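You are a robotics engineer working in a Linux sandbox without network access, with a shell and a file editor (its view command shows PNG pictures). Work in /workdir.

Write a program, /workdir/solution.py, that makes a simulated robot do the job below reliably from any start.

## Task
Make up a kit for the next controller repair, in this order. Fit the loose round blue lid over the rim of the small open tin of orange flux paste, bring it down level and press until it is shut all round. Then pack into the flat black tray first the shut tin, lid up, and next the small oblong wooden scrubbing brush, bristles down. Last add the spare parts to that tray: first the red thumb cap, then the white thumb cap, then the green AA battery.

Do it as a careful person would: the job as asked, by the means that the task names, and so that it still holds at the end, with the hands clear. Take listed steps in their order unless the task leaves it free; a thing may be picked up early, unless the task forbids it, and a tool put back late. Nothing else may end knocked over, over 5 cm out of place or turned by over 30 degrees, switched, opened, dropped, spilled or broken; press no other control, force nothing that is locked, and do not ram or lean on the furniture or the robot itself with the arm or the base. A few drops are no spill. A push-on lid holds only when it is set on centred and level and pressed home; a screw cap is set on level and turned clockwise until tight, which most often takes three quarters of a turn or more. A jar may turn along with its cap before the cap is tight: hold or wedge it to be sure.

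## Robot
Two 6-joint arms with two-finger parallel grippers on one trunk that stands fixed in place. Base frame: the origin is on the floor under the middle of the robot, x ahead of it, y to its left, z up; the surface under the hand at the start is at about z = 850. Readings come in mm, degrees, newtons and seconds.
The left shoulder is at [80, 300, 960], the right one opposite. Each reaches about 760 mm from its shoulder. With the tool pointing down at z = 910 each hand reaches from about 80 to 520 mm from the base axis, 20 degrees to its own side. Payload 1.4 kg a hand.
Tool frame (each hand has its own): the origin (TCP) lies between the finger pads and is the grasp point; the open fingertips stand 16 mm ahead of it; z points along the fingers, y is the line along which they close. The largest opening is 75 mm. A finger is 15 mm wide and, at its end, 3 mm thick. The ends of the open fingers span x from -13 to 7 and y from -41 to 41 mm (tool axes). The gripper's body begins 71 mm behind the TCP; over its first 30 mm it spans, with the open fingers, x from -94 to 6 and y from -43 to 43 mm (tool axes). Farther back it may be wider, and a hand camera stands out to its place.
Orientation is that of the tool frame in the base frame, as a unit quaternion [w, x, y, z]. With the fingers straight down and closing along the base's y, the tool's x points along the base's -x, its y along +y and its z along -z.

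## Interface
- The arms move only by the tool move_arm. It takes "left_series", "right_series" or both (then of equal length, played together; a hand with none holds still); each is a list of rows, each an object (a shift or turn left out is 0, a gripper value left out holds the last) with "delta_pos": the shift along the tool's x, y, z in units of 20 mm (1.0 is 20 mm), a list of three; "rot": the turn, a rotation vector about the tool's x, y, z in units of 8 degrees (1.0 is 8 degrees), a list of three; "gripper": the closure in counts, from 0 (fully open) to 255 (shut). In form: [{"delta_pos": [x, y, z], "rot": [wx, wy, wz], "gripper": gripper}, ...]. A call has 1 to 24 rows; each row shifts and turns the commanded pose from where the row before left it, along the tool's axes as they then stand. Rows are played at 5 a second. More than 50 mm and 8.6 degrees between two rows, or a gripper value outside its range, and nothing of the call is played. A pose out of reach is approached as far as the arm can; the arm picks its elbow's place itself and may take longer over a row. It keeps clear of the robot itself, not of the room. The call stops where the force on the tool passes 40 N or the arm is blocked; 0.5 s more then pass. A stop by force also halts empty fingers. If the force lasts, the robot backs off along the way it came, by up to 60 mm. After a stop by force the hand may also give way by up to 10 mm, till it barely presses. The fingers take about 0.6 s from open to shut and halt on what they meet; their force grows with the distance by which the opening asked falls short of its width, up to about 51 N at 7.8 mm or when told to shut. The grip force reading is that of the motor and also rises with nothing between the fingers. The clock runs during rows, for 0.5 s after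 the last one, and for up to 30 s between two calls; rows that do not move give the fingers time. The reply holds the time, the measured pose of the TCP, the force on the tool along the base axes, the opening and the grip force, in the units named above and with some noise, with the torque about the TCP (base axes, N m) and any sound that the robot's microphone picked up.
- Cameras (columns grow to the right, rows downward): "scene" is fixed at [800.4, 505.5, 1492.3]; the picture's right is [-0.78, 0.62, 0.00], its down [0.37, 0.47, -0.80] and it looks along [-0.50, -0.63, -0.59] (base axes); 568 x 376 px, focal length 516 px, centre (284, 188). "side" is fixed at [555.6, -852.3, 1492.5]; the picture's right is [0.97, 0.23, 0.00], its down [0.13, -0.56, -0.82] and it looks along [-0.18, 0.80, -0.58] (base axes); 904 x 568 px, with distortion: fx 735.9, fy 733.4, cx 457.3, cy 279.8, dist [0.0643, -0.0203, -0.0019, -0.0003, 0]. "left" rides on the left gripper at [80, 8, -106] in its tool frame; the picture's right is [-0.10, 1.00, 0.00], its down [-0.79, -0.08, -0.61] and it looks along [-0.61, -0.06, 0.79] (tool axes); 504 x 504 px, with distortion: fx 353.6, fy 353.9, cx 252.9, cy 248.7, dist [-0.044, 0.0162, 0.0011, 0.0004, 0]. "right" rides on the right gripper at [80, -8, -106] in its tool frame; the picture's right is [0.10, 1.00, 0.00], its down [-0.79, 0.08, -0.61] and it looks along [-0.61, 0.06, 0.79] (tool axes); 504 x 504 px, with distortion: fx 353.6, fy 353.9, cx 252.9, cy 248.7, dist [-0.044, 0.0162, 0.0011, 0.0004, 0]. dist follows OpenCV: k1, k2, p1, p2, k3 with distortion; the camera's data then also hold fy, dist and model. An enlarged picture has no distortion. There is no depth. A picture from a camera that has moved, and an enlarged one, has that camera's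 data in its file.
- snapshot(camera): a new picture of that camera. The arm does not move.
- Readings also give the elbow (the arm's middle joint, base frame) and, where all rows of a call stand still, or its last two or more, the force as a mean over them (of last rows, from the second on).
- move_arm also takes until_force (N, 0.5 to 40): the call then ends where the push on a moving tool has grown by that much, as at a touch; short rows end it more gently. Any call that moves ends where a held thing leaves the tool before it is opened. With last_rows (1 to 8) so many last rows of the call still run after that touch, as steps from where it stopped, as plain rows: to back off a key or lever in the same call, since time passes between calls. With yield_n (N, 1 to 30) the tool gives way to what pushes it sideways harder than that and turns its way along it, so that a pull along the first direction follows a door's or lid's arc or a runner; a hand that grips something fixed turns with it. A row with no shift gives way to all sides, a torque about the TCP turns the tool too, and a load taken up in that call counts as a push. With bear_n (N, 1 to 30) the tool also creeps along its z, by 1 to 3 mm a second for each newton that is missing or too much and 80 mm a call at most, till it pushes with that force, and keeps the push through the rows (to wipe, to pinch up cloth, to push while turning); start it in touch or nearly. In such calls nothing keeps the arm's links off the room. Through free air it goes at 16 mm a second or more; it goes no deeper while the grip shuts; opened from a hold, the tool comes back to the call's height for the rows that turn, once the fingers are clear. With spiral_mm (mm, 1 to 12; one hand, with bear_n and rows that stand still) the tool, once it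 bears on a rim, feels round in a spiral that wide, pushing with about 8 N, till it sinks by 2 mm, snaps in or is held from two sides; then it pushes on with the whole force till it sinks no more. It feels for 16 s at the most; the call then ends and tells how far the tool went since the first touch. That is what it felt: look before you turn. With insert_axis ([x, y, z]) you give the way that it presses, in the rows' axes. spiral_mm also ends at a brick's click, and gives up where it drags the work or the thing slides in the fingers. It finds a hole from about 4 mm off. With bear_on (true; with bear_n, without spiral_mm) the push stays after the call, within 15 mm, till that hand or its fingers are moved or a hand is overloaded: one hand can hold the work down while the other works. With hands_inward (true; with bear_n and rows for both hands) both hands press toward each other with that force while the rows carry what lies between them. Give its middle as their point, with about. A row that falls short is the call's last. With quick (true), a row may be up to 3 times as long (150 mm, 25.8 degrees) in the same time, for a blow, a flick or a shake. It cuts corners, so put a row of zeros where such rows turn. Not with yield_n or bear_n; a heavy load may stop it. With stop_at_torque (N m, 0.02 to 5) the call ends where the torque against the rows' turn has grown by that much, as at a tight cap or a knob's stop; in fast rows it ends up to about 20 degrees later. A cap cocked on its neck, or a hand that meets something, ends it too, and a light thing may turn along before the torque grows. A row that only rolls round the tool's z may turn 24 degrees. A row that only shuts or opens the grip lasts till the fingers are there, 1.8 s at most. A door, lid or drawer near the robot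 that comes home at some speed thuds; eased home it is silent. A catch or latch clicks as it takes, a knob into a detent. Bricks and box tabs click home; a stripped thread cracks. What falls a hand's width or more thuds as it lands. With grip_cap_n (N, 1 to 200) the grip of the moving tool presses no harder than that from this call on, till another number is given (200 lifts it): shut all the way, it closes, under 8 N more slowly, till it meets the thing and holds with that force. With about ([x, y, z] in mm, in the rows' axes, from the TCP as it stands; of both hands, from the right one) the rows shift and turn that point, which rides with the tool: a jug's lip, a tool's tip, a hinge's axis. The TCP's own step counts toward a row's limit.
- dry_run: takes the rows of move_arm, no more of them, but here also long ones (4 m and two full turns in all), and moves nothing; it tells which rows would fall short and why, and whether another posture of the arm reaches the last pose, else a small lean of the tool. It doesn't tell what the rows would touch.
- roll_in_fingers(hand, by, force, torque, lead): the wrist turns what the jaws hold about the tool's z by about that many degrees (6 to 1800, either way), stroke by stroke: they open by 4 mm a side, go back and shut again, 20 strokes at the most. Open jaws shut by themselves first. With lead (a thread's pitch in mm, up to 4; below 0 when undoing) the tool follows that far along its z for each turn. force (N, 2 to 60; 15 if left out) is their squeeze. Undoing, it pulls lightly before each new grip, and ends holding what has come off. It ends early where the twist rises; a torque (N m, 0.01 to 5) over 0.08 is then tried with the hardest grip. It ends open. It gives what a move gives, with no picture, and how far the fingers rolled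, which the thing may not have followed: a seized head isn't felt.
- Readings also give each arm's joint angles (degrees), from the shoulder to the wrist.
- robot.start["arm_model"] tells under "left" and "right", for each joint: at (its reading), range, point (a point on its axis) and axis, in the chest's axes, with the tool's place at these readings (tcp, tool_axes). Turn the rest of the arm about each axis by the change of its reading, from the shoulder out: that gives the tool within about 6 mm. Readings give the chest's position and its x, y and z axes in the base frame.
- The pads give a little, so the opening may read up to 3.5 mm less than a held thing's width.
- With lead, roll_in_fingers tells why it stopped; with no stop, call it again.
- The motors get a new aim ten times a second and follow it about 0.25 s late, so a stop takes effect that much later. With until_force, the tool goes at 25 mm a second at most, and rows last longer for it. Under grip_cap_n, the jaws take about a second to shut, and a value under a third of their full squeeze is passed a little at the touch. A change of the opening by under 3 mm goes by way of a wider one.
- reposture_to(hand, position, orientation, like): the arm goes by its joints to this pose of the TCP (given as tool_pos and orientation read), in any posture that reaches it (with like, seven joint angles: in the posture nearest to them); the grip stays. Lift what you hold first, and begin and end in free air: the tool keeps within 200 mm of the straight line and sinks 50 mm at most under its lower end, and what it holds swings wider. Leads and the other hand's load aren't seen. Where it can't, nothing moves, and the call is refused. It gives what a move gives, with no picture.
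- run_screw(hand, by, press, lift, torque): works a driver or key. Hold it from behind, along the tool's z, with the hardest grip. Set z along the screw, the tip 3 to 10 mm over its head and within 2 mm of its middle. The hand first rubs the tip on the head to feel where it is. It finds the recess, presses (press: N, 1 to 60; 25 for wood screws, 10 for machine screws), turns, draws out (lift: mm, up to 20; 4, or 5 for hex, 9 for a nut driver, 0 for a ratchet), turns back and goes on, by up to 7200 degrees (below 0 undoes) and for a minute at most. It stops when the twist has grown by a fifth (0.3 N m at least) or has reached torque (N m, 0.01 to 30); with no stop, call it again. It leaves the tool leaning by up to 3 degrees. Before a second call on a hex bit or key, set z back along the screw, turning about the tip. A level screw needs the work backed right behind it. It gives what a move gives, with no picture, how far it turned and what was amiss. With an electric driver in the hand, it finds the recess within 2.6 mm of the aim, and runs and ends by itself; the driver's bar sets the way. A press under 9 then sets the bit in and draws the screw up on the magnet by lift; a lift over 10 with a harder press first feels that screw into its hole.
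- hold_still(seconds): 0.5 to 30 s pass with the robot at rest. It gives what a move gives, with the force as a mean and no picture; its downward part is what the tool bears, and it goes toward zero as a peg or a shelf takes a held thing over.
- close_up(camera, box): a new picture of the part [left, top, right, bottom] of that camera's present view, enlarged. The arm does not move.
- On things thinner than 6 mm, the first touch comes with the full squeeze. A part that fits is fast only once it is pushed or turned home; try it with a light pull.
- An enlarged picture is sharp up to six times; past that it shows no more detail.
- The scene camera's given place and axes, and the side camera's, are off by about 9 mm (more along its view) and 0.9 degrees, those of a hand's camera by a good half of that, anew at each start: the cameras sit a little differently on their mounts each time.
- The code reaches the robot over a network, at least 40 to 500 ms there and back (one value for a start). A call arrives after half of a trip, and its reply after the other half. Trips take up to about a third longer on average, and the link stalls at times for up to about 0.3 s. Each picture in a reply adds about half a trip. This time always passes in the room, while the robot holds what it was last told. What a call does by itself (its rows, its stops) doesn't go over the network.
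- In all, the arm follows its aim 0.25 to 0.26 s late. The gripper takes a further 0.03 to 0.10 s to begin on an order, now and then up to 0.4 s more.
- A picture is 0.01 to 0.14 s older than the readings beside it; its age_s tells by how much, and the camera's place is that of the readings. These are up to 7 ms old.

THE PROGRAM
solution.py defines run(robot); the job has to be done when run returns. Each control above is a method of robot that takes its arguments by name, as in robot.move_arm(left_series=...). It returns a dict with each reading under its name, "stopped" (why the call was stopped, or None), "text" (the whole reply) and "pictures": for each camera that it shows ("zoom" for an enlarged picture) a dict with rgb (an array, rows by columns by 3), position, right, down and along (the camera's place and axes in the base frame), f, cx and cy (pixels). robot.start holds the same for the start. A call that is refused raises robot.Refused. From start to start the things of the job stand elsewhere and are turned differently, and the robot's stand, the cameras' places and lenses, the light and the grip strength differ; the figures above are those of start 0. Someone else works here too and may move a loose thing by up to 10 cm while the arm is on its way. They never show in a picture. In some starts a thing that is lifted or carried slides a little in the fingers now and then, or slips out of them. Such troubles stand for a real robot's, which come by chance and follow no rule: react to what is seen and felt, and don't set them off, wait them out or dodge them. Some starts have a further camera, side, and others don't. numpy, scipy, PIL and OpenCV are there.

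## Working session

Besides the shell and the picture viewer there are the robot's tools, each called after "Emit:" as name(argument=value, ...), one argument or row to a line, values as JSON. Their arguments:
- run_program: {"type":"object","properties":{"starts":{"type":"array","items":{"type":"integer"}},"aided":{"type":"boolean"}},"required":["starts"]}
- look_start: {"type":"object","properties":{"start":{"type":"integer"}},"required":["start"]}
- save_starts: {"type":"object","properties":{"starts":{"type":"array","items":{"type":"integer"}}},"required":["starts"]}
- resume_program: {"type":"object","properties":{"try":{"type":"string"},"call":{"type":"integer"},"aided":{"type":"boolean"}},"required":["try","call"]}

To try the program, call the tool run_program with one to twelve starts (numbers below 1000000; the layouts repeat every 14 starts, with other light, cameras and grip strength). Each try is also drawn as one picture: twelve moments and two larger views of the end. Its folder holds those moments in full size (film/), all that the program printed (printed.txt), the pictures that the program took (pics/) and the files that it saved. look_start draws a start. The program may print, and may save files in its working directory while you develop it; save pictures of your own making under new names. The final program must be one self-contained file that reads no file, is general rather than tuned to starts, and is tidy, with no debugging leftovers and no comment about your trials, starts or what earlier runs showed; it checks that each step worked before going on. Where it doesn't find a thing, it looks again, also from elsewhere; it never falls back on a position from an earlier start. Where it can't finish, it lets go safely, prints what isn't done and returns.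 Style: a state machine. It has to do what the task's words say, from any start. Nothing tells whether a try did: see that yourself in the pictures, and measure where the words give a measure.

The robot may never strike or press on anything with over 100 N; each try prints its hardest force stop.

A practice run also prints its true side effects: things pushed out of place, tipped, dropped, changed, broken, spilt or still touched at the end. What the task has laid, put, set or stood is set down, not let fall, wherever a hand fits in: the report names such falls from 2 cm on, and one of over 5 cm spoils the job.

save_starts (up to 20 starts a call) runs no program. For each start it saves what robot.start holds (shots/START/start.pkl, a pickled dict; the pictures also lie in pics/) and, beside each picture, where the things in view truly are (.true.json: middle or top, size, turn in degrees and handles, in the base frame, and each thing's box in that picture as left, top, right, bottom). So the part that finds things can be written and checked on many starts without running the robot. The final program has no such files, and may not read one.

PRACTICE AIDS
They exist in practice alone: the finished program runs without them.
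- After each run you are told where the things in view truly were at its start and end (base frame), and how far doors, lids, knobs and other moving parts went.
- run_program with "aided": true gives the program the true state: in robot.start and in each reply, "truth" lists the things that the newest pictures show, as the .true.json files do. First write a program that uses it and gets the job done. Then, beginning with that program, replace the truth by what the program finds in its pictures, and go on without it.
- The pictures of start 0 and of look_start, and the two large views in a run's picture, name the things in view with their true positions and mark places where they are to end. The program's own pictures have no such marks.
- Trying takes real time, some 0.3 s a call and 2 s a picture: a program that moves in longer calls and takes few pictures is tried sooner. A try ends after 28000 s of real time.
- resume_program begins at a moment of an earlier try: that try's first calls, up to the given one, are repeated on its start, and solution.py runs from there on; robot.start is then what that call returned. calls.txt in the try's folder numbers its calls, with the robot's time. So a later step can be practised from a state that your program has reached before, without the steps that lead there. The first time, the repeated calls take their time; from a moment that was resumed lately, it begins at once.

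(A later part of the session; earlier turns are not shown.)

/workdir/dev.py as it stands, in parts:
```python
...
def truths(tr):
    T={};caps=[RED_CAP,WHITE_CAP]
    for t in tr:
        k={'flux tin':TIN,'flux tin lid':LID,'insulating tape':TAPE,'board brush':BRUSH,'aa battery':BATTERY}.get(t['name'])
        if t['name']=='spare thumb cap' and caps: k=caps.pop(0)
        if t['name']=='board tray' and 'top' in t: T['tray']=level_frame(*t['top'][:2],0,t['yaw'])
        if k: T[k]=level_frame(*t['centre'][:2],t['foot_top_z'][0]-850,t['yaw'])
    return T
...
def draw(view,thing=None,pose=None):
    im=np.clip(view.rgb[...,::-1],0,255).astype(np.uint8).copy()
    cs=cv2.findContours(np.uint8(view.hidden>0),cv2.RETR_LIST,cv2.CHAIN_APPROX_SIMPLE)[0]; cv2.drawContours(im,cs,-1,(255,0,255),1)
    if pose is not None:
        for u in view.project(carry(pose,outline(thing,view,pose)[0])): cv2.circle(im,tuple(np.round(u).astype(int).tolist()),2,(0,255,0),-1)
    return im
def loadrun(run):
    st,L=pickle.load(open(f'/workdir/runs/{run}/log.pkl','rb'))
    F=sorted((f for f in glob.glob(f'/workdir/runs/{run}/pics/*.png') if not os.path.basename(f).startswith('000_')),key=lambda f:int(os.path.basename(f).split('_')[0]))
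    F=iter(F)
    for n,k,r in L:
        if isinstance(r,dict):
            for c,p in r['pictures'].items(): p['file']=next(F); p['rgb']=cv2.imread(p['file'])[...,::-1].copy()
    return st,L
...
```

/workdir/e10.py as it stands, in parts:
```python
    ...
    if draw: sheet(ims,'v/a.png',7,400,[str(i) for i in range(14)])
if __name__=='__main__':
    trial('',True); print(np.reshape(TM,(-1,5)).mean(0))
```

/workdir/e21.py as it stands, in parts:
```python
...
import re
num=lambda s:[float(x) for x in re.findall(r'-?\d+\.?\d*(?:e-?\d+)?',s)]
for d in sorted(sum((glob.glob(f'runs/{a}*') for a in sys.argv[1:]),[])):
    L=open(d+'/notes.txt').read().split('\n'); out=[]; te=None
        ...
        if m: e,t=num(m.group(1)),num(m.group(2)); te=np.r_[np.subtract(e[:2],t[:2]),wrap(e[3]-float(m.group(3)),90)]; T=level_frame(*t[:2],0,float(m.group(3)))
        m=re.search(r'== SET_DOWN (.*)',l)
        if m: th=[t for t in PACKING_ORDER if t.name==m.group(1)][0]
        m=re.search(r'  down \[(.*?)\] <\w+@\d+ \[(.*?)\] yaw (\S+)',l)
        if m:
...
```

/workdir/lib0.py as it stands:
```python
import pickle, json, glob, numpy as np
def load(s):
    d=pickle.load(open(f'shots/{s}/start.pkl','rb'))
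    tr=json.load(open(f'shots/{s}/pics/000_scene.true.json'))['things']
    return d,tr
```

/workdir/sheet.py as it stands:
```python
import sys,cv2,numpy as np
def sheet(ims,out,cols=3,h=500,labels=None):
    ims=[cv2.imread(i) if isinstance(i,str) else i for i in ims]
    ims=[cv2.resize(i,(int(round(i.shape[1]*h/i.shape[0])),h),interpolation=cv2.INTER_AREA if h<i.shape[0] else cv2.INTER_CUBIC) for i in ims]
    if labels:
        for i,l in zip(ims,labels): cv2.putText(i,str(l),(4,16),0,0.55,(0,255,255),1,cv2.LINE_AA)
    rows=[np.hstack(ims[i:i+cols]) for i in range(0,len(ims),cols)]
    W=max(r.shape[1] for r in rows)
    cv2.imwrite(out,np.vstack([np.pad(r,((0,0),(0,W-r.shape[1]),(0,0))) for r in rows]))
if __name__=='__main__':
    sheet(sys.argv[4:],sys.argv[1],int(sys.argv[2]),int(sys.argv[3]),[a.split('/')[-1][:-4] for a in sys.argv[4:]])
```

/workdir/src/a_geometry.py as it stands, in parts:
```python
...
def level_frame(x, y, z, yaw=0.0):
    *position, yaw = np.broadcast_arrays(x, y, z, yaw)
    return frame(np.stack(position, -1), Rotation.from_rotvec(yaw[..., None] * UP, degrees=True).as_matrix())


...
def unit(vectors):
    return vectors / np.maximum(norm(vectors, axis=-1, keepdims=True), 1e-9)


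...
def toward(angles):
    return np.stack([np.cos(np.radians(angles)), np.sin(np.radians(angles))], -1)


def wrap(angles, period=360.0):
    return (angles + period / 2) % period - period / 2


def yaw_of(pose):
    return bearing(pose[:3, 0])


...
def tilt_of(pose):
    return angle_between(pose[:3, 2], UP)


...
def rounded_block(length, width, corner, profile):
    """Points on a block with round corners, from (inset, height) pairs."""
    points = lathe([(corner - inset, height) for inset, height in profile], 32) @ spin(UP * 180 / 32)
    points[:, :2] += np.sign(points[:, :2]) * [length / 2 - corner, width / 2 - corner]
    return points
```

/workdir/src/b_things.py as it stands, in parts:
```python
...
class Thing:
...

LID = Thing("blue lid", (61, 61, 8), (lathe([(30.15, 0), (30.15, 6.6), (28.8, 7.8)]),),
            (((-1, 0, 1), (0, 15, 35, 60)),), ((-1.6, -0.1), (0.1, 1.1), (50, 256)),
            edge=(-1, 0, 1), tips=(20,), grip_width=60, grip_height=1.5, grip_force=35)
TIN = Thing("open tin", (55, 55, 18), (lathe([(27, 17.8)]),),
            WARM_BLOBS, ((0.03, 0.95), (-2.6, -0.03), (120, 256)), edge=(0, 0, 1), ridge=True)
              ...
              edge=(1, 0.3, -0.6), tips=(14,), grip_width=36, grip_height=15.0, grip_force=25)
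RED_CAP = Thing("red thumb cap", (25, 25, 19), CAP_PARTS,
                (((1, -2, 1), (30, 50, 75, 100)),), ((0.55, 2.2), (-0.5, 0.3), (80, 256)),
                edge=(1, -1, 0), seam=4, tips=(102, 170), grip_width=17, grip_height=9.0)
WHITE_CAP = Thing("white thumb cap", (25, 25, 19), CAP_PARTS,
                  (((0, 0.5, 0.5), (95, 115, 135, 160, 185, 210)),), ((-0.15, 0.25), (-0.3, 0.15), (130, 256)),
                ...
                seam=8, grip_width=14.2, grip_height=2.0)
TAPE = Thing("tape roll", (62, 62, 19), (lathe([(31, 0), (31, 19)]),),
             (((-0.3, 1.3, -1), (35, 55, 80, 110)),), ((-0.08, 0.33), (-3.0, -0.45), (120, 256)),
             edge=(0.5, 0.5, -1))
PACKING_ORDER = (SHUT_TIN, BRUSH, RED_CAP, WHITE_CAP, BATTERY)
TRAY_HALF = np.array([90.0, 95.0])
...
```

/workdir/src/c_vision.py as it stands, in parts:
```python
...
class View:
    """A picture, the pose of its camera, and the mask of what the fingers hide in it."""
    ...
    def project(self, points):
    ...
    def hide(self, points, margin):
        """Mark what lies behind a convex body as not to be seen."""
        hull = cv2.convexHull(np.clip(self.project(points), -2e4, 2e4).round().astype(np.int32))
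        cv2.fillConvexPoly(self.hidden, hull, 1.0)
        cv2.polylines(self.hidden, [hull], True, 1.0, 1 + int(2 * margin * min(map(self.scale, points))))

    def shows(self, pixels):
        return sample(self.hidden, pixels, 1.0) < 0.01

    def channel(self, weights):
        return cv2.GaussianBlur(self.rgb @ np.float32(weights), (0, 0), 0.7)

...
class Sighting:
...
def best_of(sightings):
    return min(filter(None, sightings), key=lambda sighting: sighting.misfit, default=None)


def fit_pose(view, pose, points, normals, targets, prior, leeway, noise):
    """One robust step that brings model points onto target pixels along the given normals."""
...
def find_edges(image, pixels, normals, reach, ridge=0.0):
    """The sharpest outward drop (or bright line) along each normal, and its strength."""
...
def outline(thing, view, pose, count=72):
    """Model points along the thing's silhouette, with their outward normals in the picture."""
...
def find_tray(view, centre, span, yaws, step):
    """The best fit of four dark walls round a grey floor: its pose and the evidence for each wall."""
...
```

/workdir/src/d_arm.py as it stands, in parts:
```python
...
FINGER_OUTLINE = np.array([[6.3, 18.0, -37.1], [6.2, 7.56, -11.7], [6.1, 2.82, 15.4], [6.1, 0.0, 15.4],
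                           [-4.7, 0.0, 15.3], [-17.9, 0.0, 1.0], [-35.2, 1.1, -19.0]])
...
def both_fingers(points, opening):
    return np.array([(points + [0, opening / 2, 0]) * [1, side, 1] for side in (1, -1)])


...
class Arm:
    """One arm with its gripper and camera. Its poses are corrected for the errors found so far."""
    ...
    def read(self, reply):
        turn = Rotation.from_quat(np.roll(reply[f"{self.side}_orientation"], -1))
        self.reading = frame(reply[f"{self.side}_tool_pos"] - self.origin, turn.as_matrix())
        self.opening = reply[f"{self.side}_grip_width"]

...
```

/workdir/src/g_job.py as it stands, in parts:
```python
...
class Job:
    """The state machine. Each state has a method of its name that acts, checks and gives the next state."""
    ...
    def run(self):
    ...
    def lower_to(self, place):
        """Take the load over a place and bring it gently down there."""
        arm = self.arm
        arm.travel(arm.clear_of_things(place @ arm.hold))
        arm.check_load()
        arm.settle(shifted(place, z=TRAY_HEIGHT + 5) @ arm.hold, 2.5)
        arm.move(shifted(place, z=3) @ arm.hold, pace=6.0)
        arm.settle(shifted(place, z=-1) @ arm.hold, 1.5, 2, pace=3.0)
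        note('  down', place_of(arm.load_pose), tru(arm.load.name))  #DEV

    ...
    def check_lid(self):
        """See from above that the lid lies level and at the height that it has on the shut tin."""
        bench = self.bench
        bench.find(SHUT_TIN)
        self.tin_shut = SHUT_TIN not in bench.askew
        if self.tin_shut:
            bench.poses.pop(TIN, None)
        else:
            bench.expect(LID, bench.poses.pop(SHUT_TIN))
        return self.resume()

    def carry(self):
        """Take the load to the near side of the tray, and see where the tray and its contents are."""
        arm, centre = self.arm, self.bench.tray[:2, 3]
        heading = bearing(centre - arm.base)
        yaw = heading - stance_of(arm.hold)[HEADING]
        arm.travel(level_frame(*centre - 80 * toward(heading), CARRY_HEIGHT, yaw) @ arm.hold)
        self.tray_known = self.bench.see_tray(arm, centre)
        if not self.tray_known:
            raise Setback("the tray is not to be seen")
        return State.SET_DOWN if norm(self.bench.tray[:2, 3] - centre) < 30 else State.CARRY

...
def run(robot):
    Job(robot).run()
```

```bash
cd /workdir && cp -r src src_018 && nproc && cat > rp.py <<'E'
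# rp.py RUN... : replay a run with the present sources; dump the calibrated views
from dev import *
import dev,copy
from multiprocessing import Pool
class Fake:
    class Refused(Exception): pass
    def __init__(s,run): s.start,s.L=loadrun(run); s.i=0; s.T={}; s.take(s.start)
    def take(s,r):
        tr=r.get('truth',[]); caps=[t for t in tr if t['name']=='spare thumb cap']
        if len(caps)==2: s.T['red thumb cap'],s.T['white thumb cap']=caps
        elif caps and 'red thumb cap' in s.T: s.T[min(('red thumb cap','white thumb cap'),key=lambda k:norm(np.subtract(s.T[k]['centre'],caps[0]['centre'])))]=caps[0]
        for t in tr:
            for k in {'flux tin':['open tin'],'flux tin lid':['blue lid','shut tin'],'insulating tape':['tape roll'],'board brush':['brush'],'aa battery':['battery'],'board tray':['tray']}.get(t['name'],[]): s.T[k]=t
    def __getattr__(s,name):
        def call(**k):
            n,kk,r=s.L[s.i]; s.i+=1
            assert n==name,(s.i,n,name)
            s.take(r); return r
        return call
def one(run):
    R=Fake(run); out=[]; dev.note=lambda *a:None
    job=Job(R); ctx=[]
    take=Arm.take
    def take2(self,picture):
        v=take(self,picture)
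        f=sys._getframe(); names=[]
        while f: names.append((f.f_code.co_name,f.f_locals)); f=f.f_back
        who,loc=next((n,l) for n,l in names if n in('see','see_tray','examine','check_load'))
        st=[l['state'].name for n,l in names if n=='run' and 'state' in l][0]
        th=loc.get('thing') or self.load
        out.append(dict(run=run,call=R.i,who=who,state=st,side=self.side,pic={k:x for k,x in picture.items() if k!='rgb'},pose=v.pose,hand=self.pose,opening=self.opening,
            thing=th and th.name,guess=loc.get('guess'),load=self.load and self.load.name,load_pose=self.load and self.load_pose,truth=dict(R.T),
            poses={t.name:p for t,p in job.bench.poses.items()},tray=job.bench.tray))
        return v
    Arm.take=take2
    try: job.run()
    except Exception as e: print(run,'stopped',repr(e))
    Arm.take=take
    os.makedirs('views',exist_ok=True); pickle.dump(out,open(f'views/{run}.pkl','wb')); return run,R.i,len(R.L),len(out)
if __name__=='__main__':
    runs=[os.path.basename(d) for a in sys.argv[1:] for d in sorted(glob.glob(f'runs/{a}*'))]
    with Pool(4) as p:
        for r in p.imap(one,runs): print(r)
E
cat >> dev.py <<'E'
BYNAME={t.name:t for t in (LID,TIN,TAPE,*PACKING_ORDER)}
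def records(*prefixes): return [r for a in prefixes for f in sorted(glob.glob(f'/workdir/views/{a}*.pkl')) for r in pickle.load(open(f,'rb'))]
def view_of(r):
    v=View(dict(r['pic'],rgb=cv2.imread(r['pic']['file'])[...,::-1]),r['pose'])
    for finger in both_fingers(np.vstack([FINGER_OUTLINE,[[6,45,-72],[6,0,-72],[-60,0,-72]]]),r['opening']): v.hide(carry(r['hand'],finger),0.5)
    if r['load'] and r['who']!='check_load': v.hide(carry(r['load_pose'],BYNAME[r['load']].points),1.0)
    return v
def label(r): return f"{r['run'][1:3]}.{r['run'].split('start')[1]}:{r['call']}"
E
time python3 rp.py 018
```

```text
2
018_start26 stopped NameError("name '_LOG' is not defined")
018_start31 stopped NameError("name '_LOG' is not defined")
018_start34 stopped NameError("name '_LOG' is not defined")
018_start28 stopped NameError("name '_LOG' is not defined")
018_start30 stopped NameError("name '_LOG' is not defined")
018_start35 stopped NameError("name '_LOG' is not defined")
018_start29 stopped NameError("name '_LOG' is not defined")
018_start32 stopped NameError("name '_LOG' is not defined")
018_start36 stopped NameError("name '_LOG' is not defined")
018_start24 stopped NameError("name '_LOG' is not defined")
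018_start33 stopped NameError("name '_LOG' is not defined")
018_start37 stopped NameError("name '_LOG' is not defined")
('018_start24', 1, 304, 0)
('018_start26', 1, 249, 0)
('018_start28', 1, 246, 0)
('018_start29', 1, 238, 0)
('018_start30', 1, 257, 0)
('018_start31', 1, 241, 0)
('018_start32', 1, 268, 0)
('018_start33', 1, 263, 0)
('018_start34', 1, 266, 0)
('018_start35', 1, 253, 0)
('018_start36', 1, 253, 0)
('018_start37', 1, 241, 0)
real	0m5.848s
user	0m8.585s
sys	0m0.958s
```

```bash
cd /workdir && cat >> dev.py <<'E'
import collections
_LOG=[(0,0,collections.defaultdict(int))]
E
sed -i 's/Pool(4)/Pool(2)/' rp.py; time python3 rp.py 018
```

```text
The kit is made up.
The kit is made up.
The kit is made up.
GRASP: the white thumb cap is not in the fingers
The kit is made up.
The kit is made up.
The kit is made up.
GRASP: the right arm was stopped: stopped in row 7 (right hand): the held thing left the tool; the commanded pose is now the measured one
The kit is made up.
The kit is made up.
The kit is made up.
The kit is made up.
The kit is made up.
The kit is made up.
('018_start24', 304, 304, 98)
('018_start26', 249, 249, 75)
('018_start28', 246, 246, 76)
('018_start29', 238, 238, 77)
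('018_start30', 257, 257, 81)
('018_start31', 241, 241, 76)
('018_start32', 268, 268, 83)
('018_start33', 263, 263, 78)
('018_start34', 266, 266, 77)
('018_start35', 253, 253, 76)
('018_start36', 253, 253, 79)
('018_start37', 241, 241, 75)
real	3m44.760s
user	7m13.621s
sys	0m9.125s
```

```bash
cd /workdir && python3 - <<'E'
s=open('rp.py').read()
s=s.replace("""            n,kk,r=s.L[s.i]; s.i+=1
            assert n==name,(s.i,n,name)
""","""            isgrip=lambda k:'grip_cap_n' in k
            if name=='move_arm' and not isgrip(k):
                if s.i>=len(s.L) or s.L[s.i][0]!='move_arm' or isgrip(s.L[s.i][1]): return s.last
            else:
                while s.L[s.i][0]=='move_arm' and not isgrip(s.L[s.i][1]) or name!='close_up' and s.L[s.i][0]=='close_up': s.i+=1
            n,kk,r=s.L[s.i]; s.i+=1
            assert n==name,(s.i,n,name)
            if n=='move_arm': s.last=r
""")
open('rp.py','w').write(s)
E
(python3 rp.py 017 016 > /tmp/rp.txt 2>&1 &) ; cat > e22.py <<'E'
from dev import *
R=[r for r in records('018') if r['who']=='see_tray' and r['state']=='CARRY']
def drawtray(im,v,T,col,hs=(12,)):
    for h in hs:
        c=carry(T,np.c_[[[1,1],[-1,1],[-1,-1],[1,-1],[1,1]]*TRAY_HALF,np.full(5,h)])
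        for a,b in pairwise(c):
            for u in v.project(np.linspace(a,b,20)): cv2.circle(im,tuple(np.round(u*2+.5).astype(int).tolist()),2,col,-1)
if __name__=='__main__':
  ims=[];lab=[]
  for r in R:
    if label(r).split(':')[0] not in sys.argv[1:]: continue
    v=view_of(r); T,w=find_tray(v,r['tray'][:2,3],18,yaw_of(r['tray'])+np.arange(-4,5),1.5)
    im=cv2.resize(draw(v),None,fx=2,fy=2,interpolation=cv2.INTER_CUBIC); drawtray(im,v,T,(0,255,0)); ims.append(im[:640]); lab.append(label(r))
  sheet(ims[:6],'v/a.png',2,540,lab)
E
python3 e22.py 18.36 18.35
```

```text
(no output)
```

View /workdir/v/a.png

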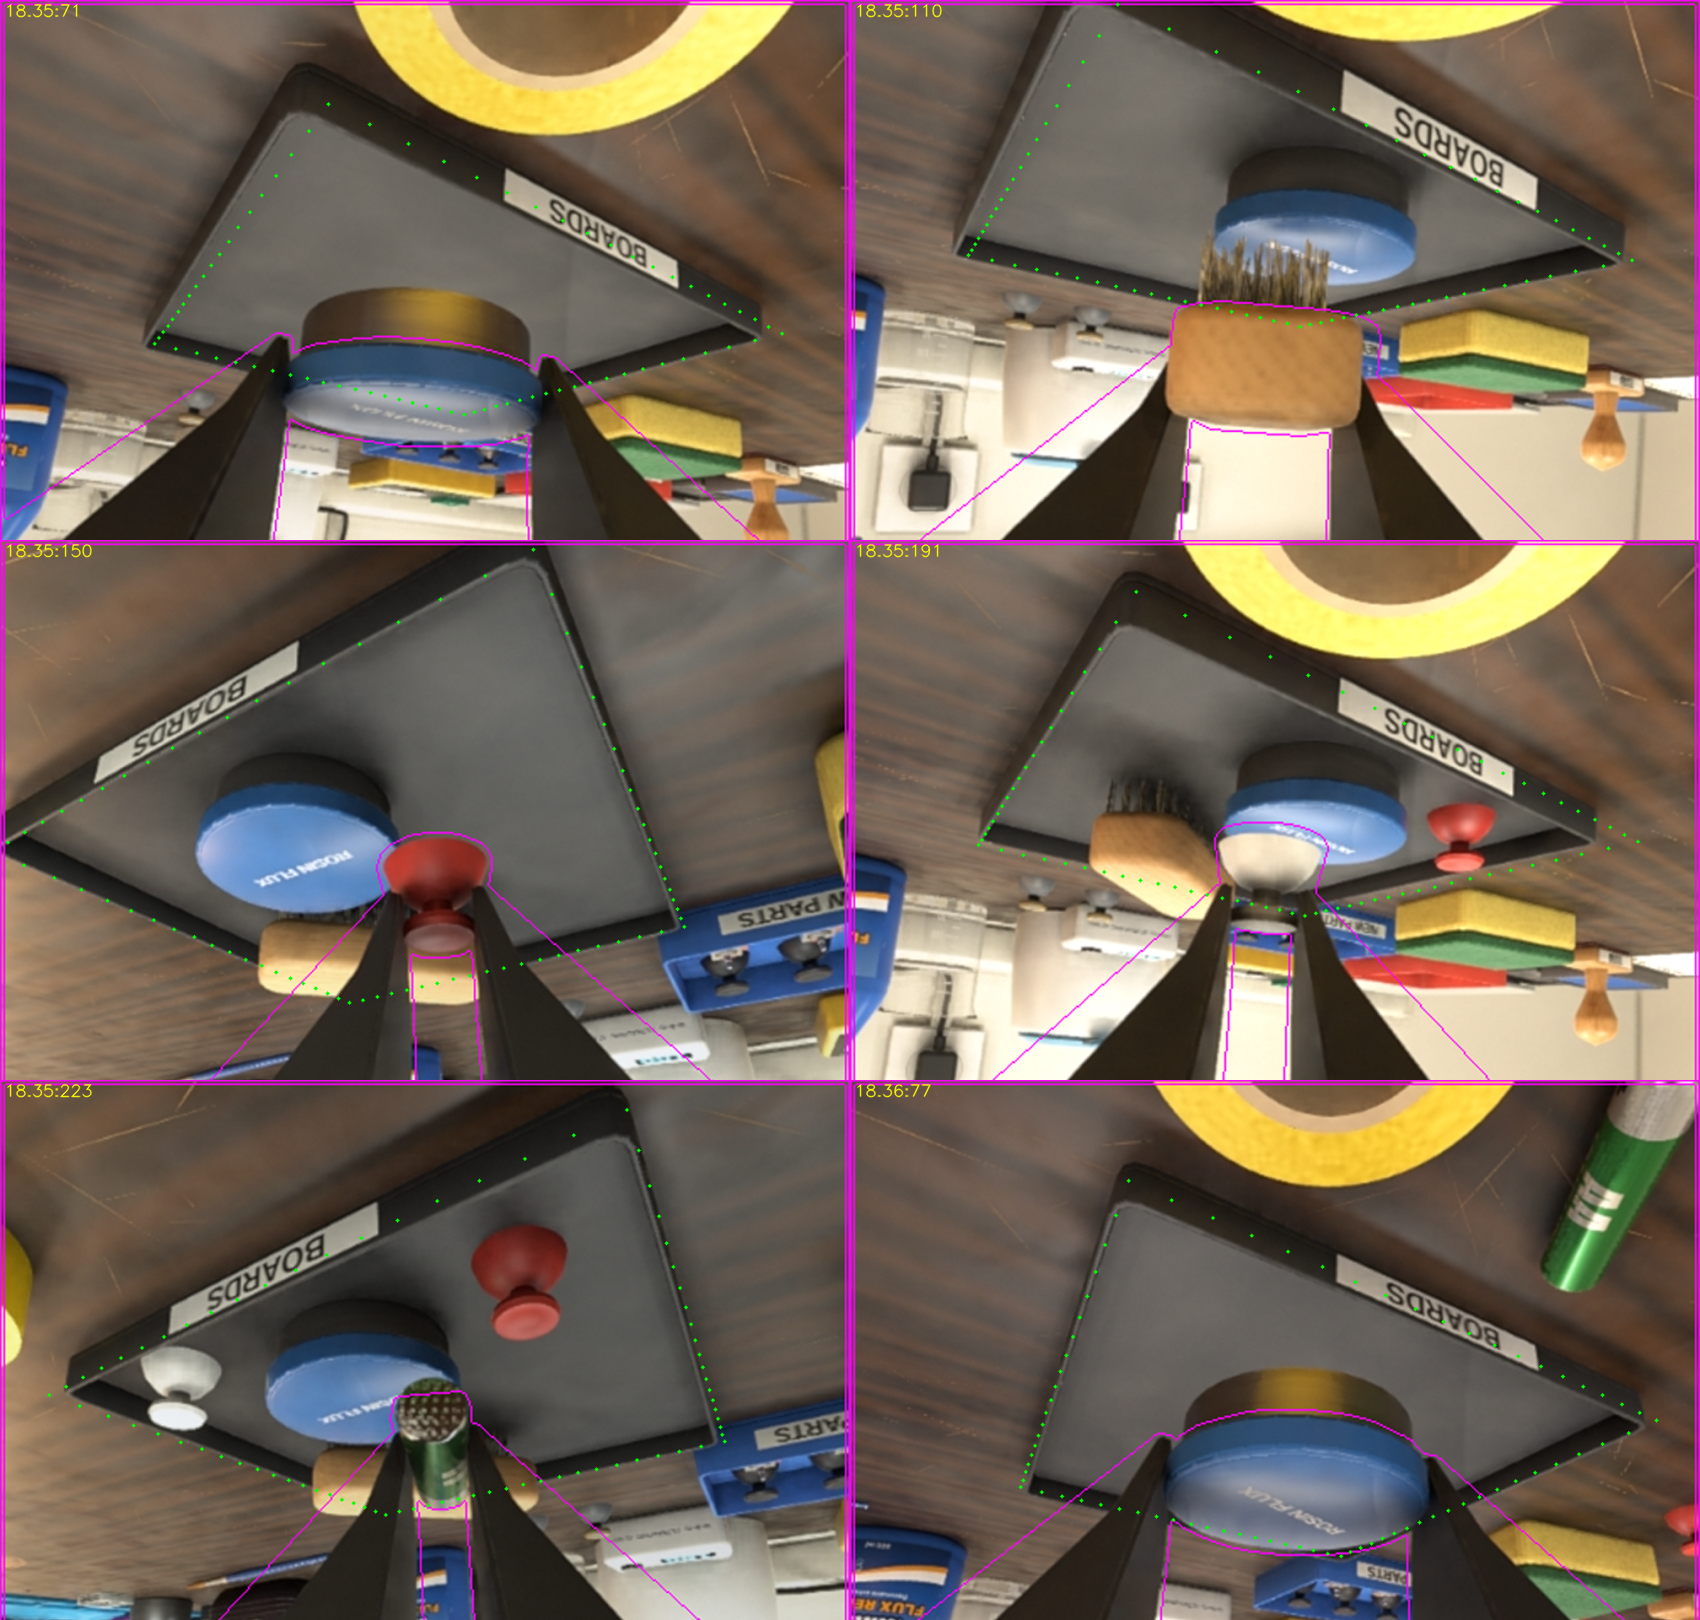

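```bash
cd /workdir && cat > e23.py <<'E'
from dev import *
from e22 import drawtray
import re
num=lambda s:[float(x) for x in re.findall(r'-?\d+\.?\d*(?:e-?\d+)?',s)]
def cases(*pre):
    out=[]
    for r in records(*pre):
        if r['who']=='see_tray' and r['state']=='CARRY':
            L=[l for l in open(f"runs/{r['run']}/notes.txt") if l[0]=='[' and int(l[1:l.index(']')])>=r['call']]
            t=[l for l in L if '  tray [' in l][0]; e=num(t.split('tray [')[1].split(']')[0]); r['old']=level_frame(*e)
            nxt=[l for l in L if '] == ' in l and int(l[1:l.index(']')])>=r['call']][0]
            if 'SET_DOWN' not in nxt: continue
            m=re.search(r'  down \[(.*?)\] <\w+@\d+ \[(.*?)\] yaw (\S+)',[l for l in L if '  down' in l][0])
            r['err']=np.subtract(num(m.group(1))[:2],num(m.group(2))[:2]); r['slot']=np.array(num(m.group(1))[:2]); r['loadyaw']=float(m.group(3))
            t=r['truth']['tray']; r['true']=level_frame(*np.add(t.get('centre',t.get('top'))[:2],r['err']),0,t['yaw']); out.append(r)
    return out
if __name__=='__main__':
    C=cases('018'); print(C[0]['truth']['tray'],C[0]['truth']['battery'])
    print([int(wrap(yaw_of(r['old'])-yaw_of(r['true']),180)) for r in C])
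    import json
    print([t for t in json.load(open(glob.glob('shots/0/pics/*scene.true.json')[0])) if 'board tray' in str(t)])
E
python3 e23.py; cat /tmp/rp.txt
```

```text
{'name': 'board tray', 'centre': [618.0, -70.0, 856.0], 'size': [180.0, 190.0, 12.0], 'yaw': -61.0, 'tilt': 0, 'foot_top_z': [850.0, 862.0], 'n': 112} {'name': 'aa battery', 'centre': [336.0, 126.0, 857.0], 'size': [50.0, 14.0, 15.0], 'yaw': 163.0, 'tilt': 0, 'foot_top_z': [850.0, 864.0], 'n': 112}
[0, 1, 0, 0, 0, -90, 1, 2, 0, 1, -1, 0, 0, -1, -1, -1, -1, -3, 0, -2, -90, -89, 0, 1, 0, -1, -1, 1, 0, 0, -1, 0, 1, -2, 0, 1, 3, -1, 3, 0, 1, 1, 1, 2, 0, 0, 0, 0, 0, -1, 0, 0, -1, -1, 1, 1, 0, 1, 0]
[]
```

```bash
cd /workdir && cat > e24.py <<'E'
from e23 import *
def trace2(thing, view, guess, leeway, reaches):
    image, pose = view.channel(thing.edge), guess
    for reach in reaches:
        points, normals = outline(thing, view, pose, 120)
        pixels = view.project(carry(pose, points))
        targets, strength = find_edges(image, pixels, normals, reach)
        shown = view.shows(pixels) & view.shows(targets)
        found = shown & (strength > 4)
        if found.sum() < 20: return None
        pose, spread, left = fit_pose(view, pose, points[found], normals[found], targets[found], guess, leeway, max(0.6, 0.15 * reach))
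    return Sighting(pose, spread, (1 - (abs(left)<1.2).sum() / shown.sum()) / 0.35)
if __name__=='__main__':
  C=cases('018')
  for edge,leeway in (((-1,0,0.5),[99,99,3,1,1,10]),((-1,0,0),[99,99,3,1,1,10]),((-1,0,0.8),[99,99,3,1,1,10]),((-1,0,0.5),[99,99,.3,.1,.1,10])):
    TRAY=Thing('tray',(180,190,12),(rounded_block(180,190,6,[(0,0),(0,12)]),),(),(),edge=edge)
    E=[];O=[];ims=[];lab=[];M=[]
    for r in C:
        v=view_of(r)
        s=best_of(trace2(TRAY,v,r['old']@level_frame(0,0,0,a),leeway,(14,10,6,4,2,2)) for a in (0,90))
        if r['load']!='battery':
            E.append(np.r_[s.pose[:3,3]-r['true'][:3,3],wrap(yaw_of(s.pose)-yaw_of(r['true']),90),tilt_of(s.pose),s.misfit,abs(wrap(yaw_of(s.pose)-yaw_of(r['true']),180))>45]); O.append(r['old'][:2,3]-r['true'][:2,3])
        im=cv2.resize(draw(v),None,fx=2,fy=2,interpolation=cv2.INTER_CUBIC); drawtray(im,v,s.pose,(0,255,0)); ims.append(im[:640]); lab.append(label(r)+f' {s.misfit:.2f}'); M.append(s.misfit)
    E=np.array(E); print(edge,leeway,'\n mean',E.mean(0),'sd',E.std(0),'max',abs(E).max(0),'old',np.mean(O,0),np.std(O,0))
    if edge[2]==.5 and leeway[2]==3: k=np.argsort(M)[::-1][[0,1,2,3,10,30]]; sheet([ims[i] for i in k],'v/a.png',2,500,[lab[i] for i in k])
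E
python3 e24.py
```

```text
(-1, 0, 0.5) [99, 99, 3, 1, 1, 10] 
 mean [ 0.9  1.7 -1.3  0.   0.4  0.7  0.2] sd [3.6 4.2 2.3 1.  0.2 0.3 0.4] max [17.2 10.7  5.7  4.1  0.9  1.5  1. ] old [-3.9  1.5] [4.5 4.2]
(-1, 0, 0) [99, 99, 3, 1, 1, 10] 
 mean [-1.   1.5 -1.3 -0.   0.5  0.6  0.3] sd [5.4 4.  2.3 1.  0.4 0.3 0.5] max [20.4 12.2  5.8  4.   1.8  1.4  1. ] old [-3.9  1.5] [4.5 4.2]
(-1, 0, 0.8) [99, 99, 3, 1, 1, 10] 
 mean [ 0.8  1.3 -0.7  0.2  0.4  0.8  0.1] sd [4.4 4.5 1.9 1.2 0.2 0.4 0.3] max [25.5 16.7  4.9  6.4  0.8  1.7  1. ] old [-3.9  1.5] [4.5 4.2]
(-1, 0, 0.5) [99, 99, 0.3, 0.1, 0.1, 10] 
 mean [-0.8  1.4  0.   0.1  0.   1.   0.3] sd [3.8 4.4 0.1 0.9 0.  0.3 0.5] max [17.2 11.6  0.4  2.9  0.1  2.   1. ] old [-3.9  1.5] [4.5 4.2]
```

View /workdir/v/a.png

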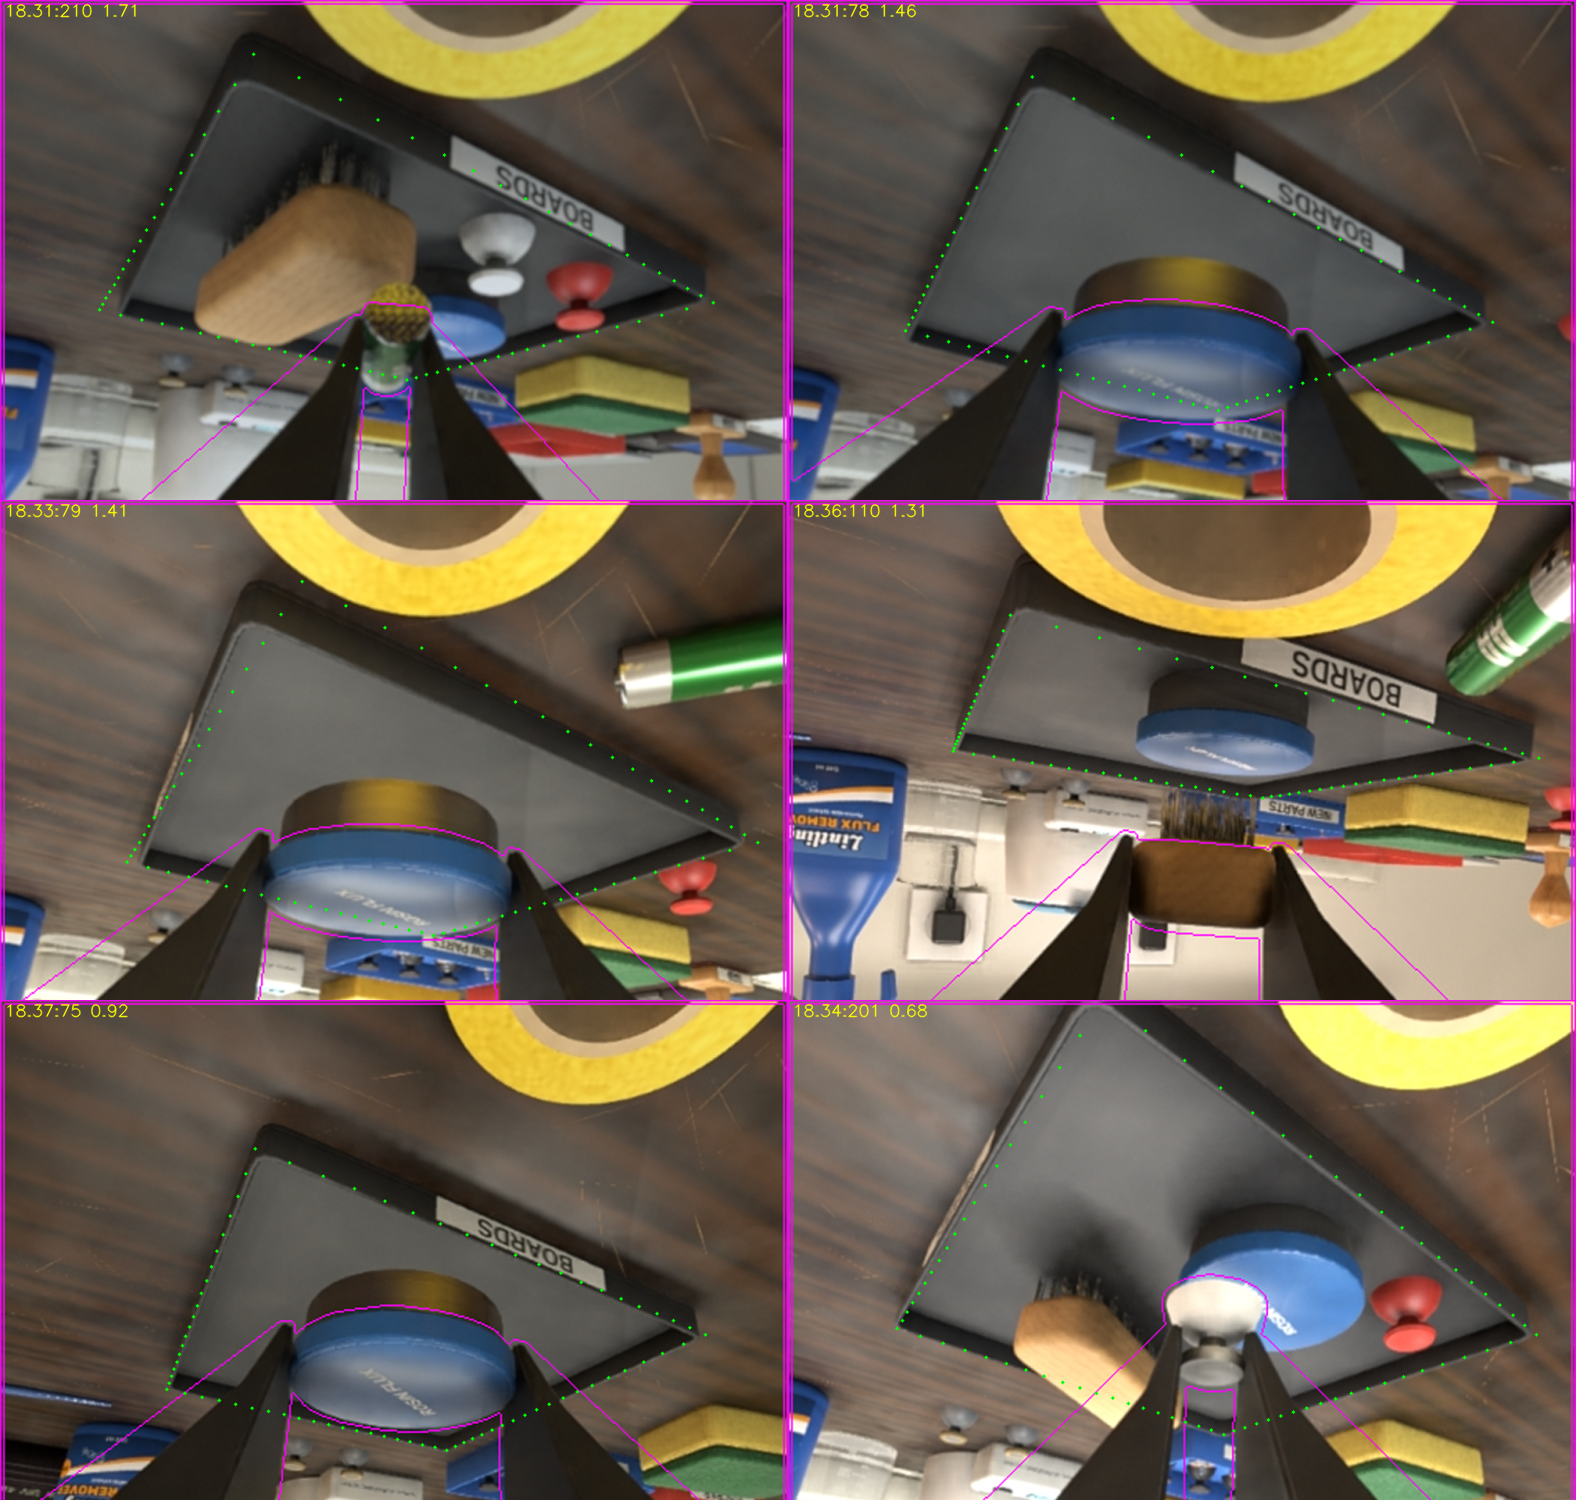

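```bash
cd /workdir && cat > e25.py <<'E'
from e23 import *
def trace_tray(view, guess, leeway=[99,99,3,1,1,10], reaches=(20,14,9,5,3,2), P=(0.5,11.5,3,2)):
    image, pose = view.channel((0, 0.3, 0.7)), guess
    camera = carry(inv(guess), view.pose[:3, 3])
    points, ways = [], []
    for outward in toward(np.arange(0, 360, 90)):
        along = outward[::-1] * [-1, 1]
        inset, height = P[:2] if camera[:2] @ outward > abs(TRAY_HALF @ outward) else P[2:]
        points += [[*(outward * (TRAY_HALF - inset) + share * along * TRAY_HALF), height] for share in np.linspace(-0.88, 0.88, 30)]
        ways += [[*along, 0]] * 30
    points, ways = np.array(points), np.array(ways)
    for reach in reaches:
        pixels = view.project(carry(pose, points))
        normals = unit(view.project(carry(pose, points + ways)) - pixels)[:, ::-1] * [-1, 1]
        targets, strength = find_edges(image, pixels, normals, reach)
        shown = view.shows(pixels) & view.shows(targets)
        found = shown & (strength > 4)
        if found.sum() < 20: return None
        pose, spread, left = fit_pose(view, pose, points[found], normals[found], targets[found], guess, leeway, max(0.6, 0.15 * reach))
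    return Sighting(pose, spread, (1 - (abs(left)<1.0).sum() / shown.sum()) / 0.35)
if __name__=='__main__':
  C=cases('018','017','016')
  for n,(leeway,P) in enumerate((([99,99,3,1,1,10],(0.5,11.5,3,2)),([99,99,3,1,1,10],(0.5,11.5,2,2)),([99,99,2,.5,.5,10],(0.5,11.5,2,2)),([99,99,3,1,1,10],(0,11,2,2)))):
    E=[];O=[];ims=[];lab=[];M=[]
    for r in C:
        v=view_of(r)
        s=best_of(trace_tray(v,r['old']@level_frame(0,0,0,a),leeway,P=P) for a in (0,90))
        e=np.r_[s.pose[:3,3]-r['true'][:3,3],wrap(yaw_of(s.pose)-yaw_of(r['true']),90),tilt_of(s.pose),s.misfit,abs(wrap(yaw_of(s.pose)-yaw_of(r['true']),180))>45]
        if r['load']!='battery':
            E.append(e); O.append(r['old'][:2,3]-r['true'][:2,3])
        if n==1: im=cv2.resize(draw(v),None,fx=2,fy=2,interpolation=cv2.INTER_CUBIC); drawtray(im,v,s.pose,(0,255,0)); ims.append(im[:640]); lab.append(label(r)+f' {e}'); M.append(s.misfit)
    np.set_printoptions(precision=2)
    E=np.array(E); print(len(E),P,leeway,'\n mean',E.mean(0),'sd',E.std(0),'max',abs(E).max(0),'old',np.mean(O,0),np.std(O,0))
    np.set_printoptions(precision=1)
    if n==1: k=np.argsort(M)[::-1][[0,1,2,3,10,30]]; sheet([ims[i] for i in k],'v/a.png',2,420,[lab[i] for i in k])
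E
cat /tmp/rp.txt | grep -v "kit is"; python3 e25.py
```

```text
GRASP: the right arm was stopped: stopped in row 7 (right hand): the held thing left the tool; the commanded pose is now the measured one
GRASP: the right arm was stopped: stopped in row 7 (right hand): the held thing left the tool; the commanded pose is now the measured one
('017_start14', 242, 242, 76)
('017_start15', 246, 246, 78)
('017_start16', 264, 264, 79)
('017_start17', 231, 231, 76)
('017_start18', 261, 261, 76)
('017_start19', 256, 256, 80)
('017_start20', 259, 259, 82)
('017_start21', 291, 291, 91)
('017_start22', 280, 280, 90)
('017_start23', 249, 249, 76)
('017_start25', 278, 278, 86)
('017_start27', 288, 288, 86)
('016_start10', 264, 264, 82)
('016_start12', 82, 302, 22)
('016_start2', 255, 255, 83)
('016_start3', 254, 254, 76)
('016_start4', 38, 268, 14)
('016_start5', 259, 259, 76)
('016_start6', 249, 249, 77)
('016_start9', 250, 250, 76)
121 (0.5, 11.5, 3, 2) [99, 99, 3, 1, 1, 10] 
 mean [-1.14  1.01  0.55  0.31  0.44  0.37  0.25] sd [3.19 3.76 2.17 0.72 0.21 0.28 0.43] max [15.2  12.59  6.75  3.45  1.06  1.1   1.  ] old [-3.49  1.29] [4.05 4.01]
121 (0.5, 11.5, 2, 2) [99, 99, 3, 1, 1, 10] 
 mean [-0.61  1.22  0.16  0.32  0.43  0.35  0.22] sd [3.37 3.55 2.18 0.71 0.21 0.27 0.42] max [16.06  9.73  7.81  2.99  1.05  1.1   1.  ] old [-3.49  1.29] [4.05 4.01]
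121 (0.5, 11.5, 2, 2) [99, 99, 2, 0.5, 0.5, 10] 
 mean [-1.26  1.08  0.33  0.31  0.26  0.47  0.22] sd [3.73 3.72 1.47 0.66 0.12 0.35 0.42] max [15.08 11.88  2.98  2.33  0.68  1.32  1.  ] old [-3.49  1.29] [4.05 4.01]
121 (0, 11, 2, 2) [99, 99, 3, 1, 1, 10] 
 mean [0.11 1.32 0.12 0.33 0.45 0.35 0.21] sd [3.81 3.81 2.12 0.72 0.2  0.27 0.41] max [17.95 10.62  7.82  3.43  0.99  1.1   1.  ] old [-3.49  1.29] [4.05 4.01]
```

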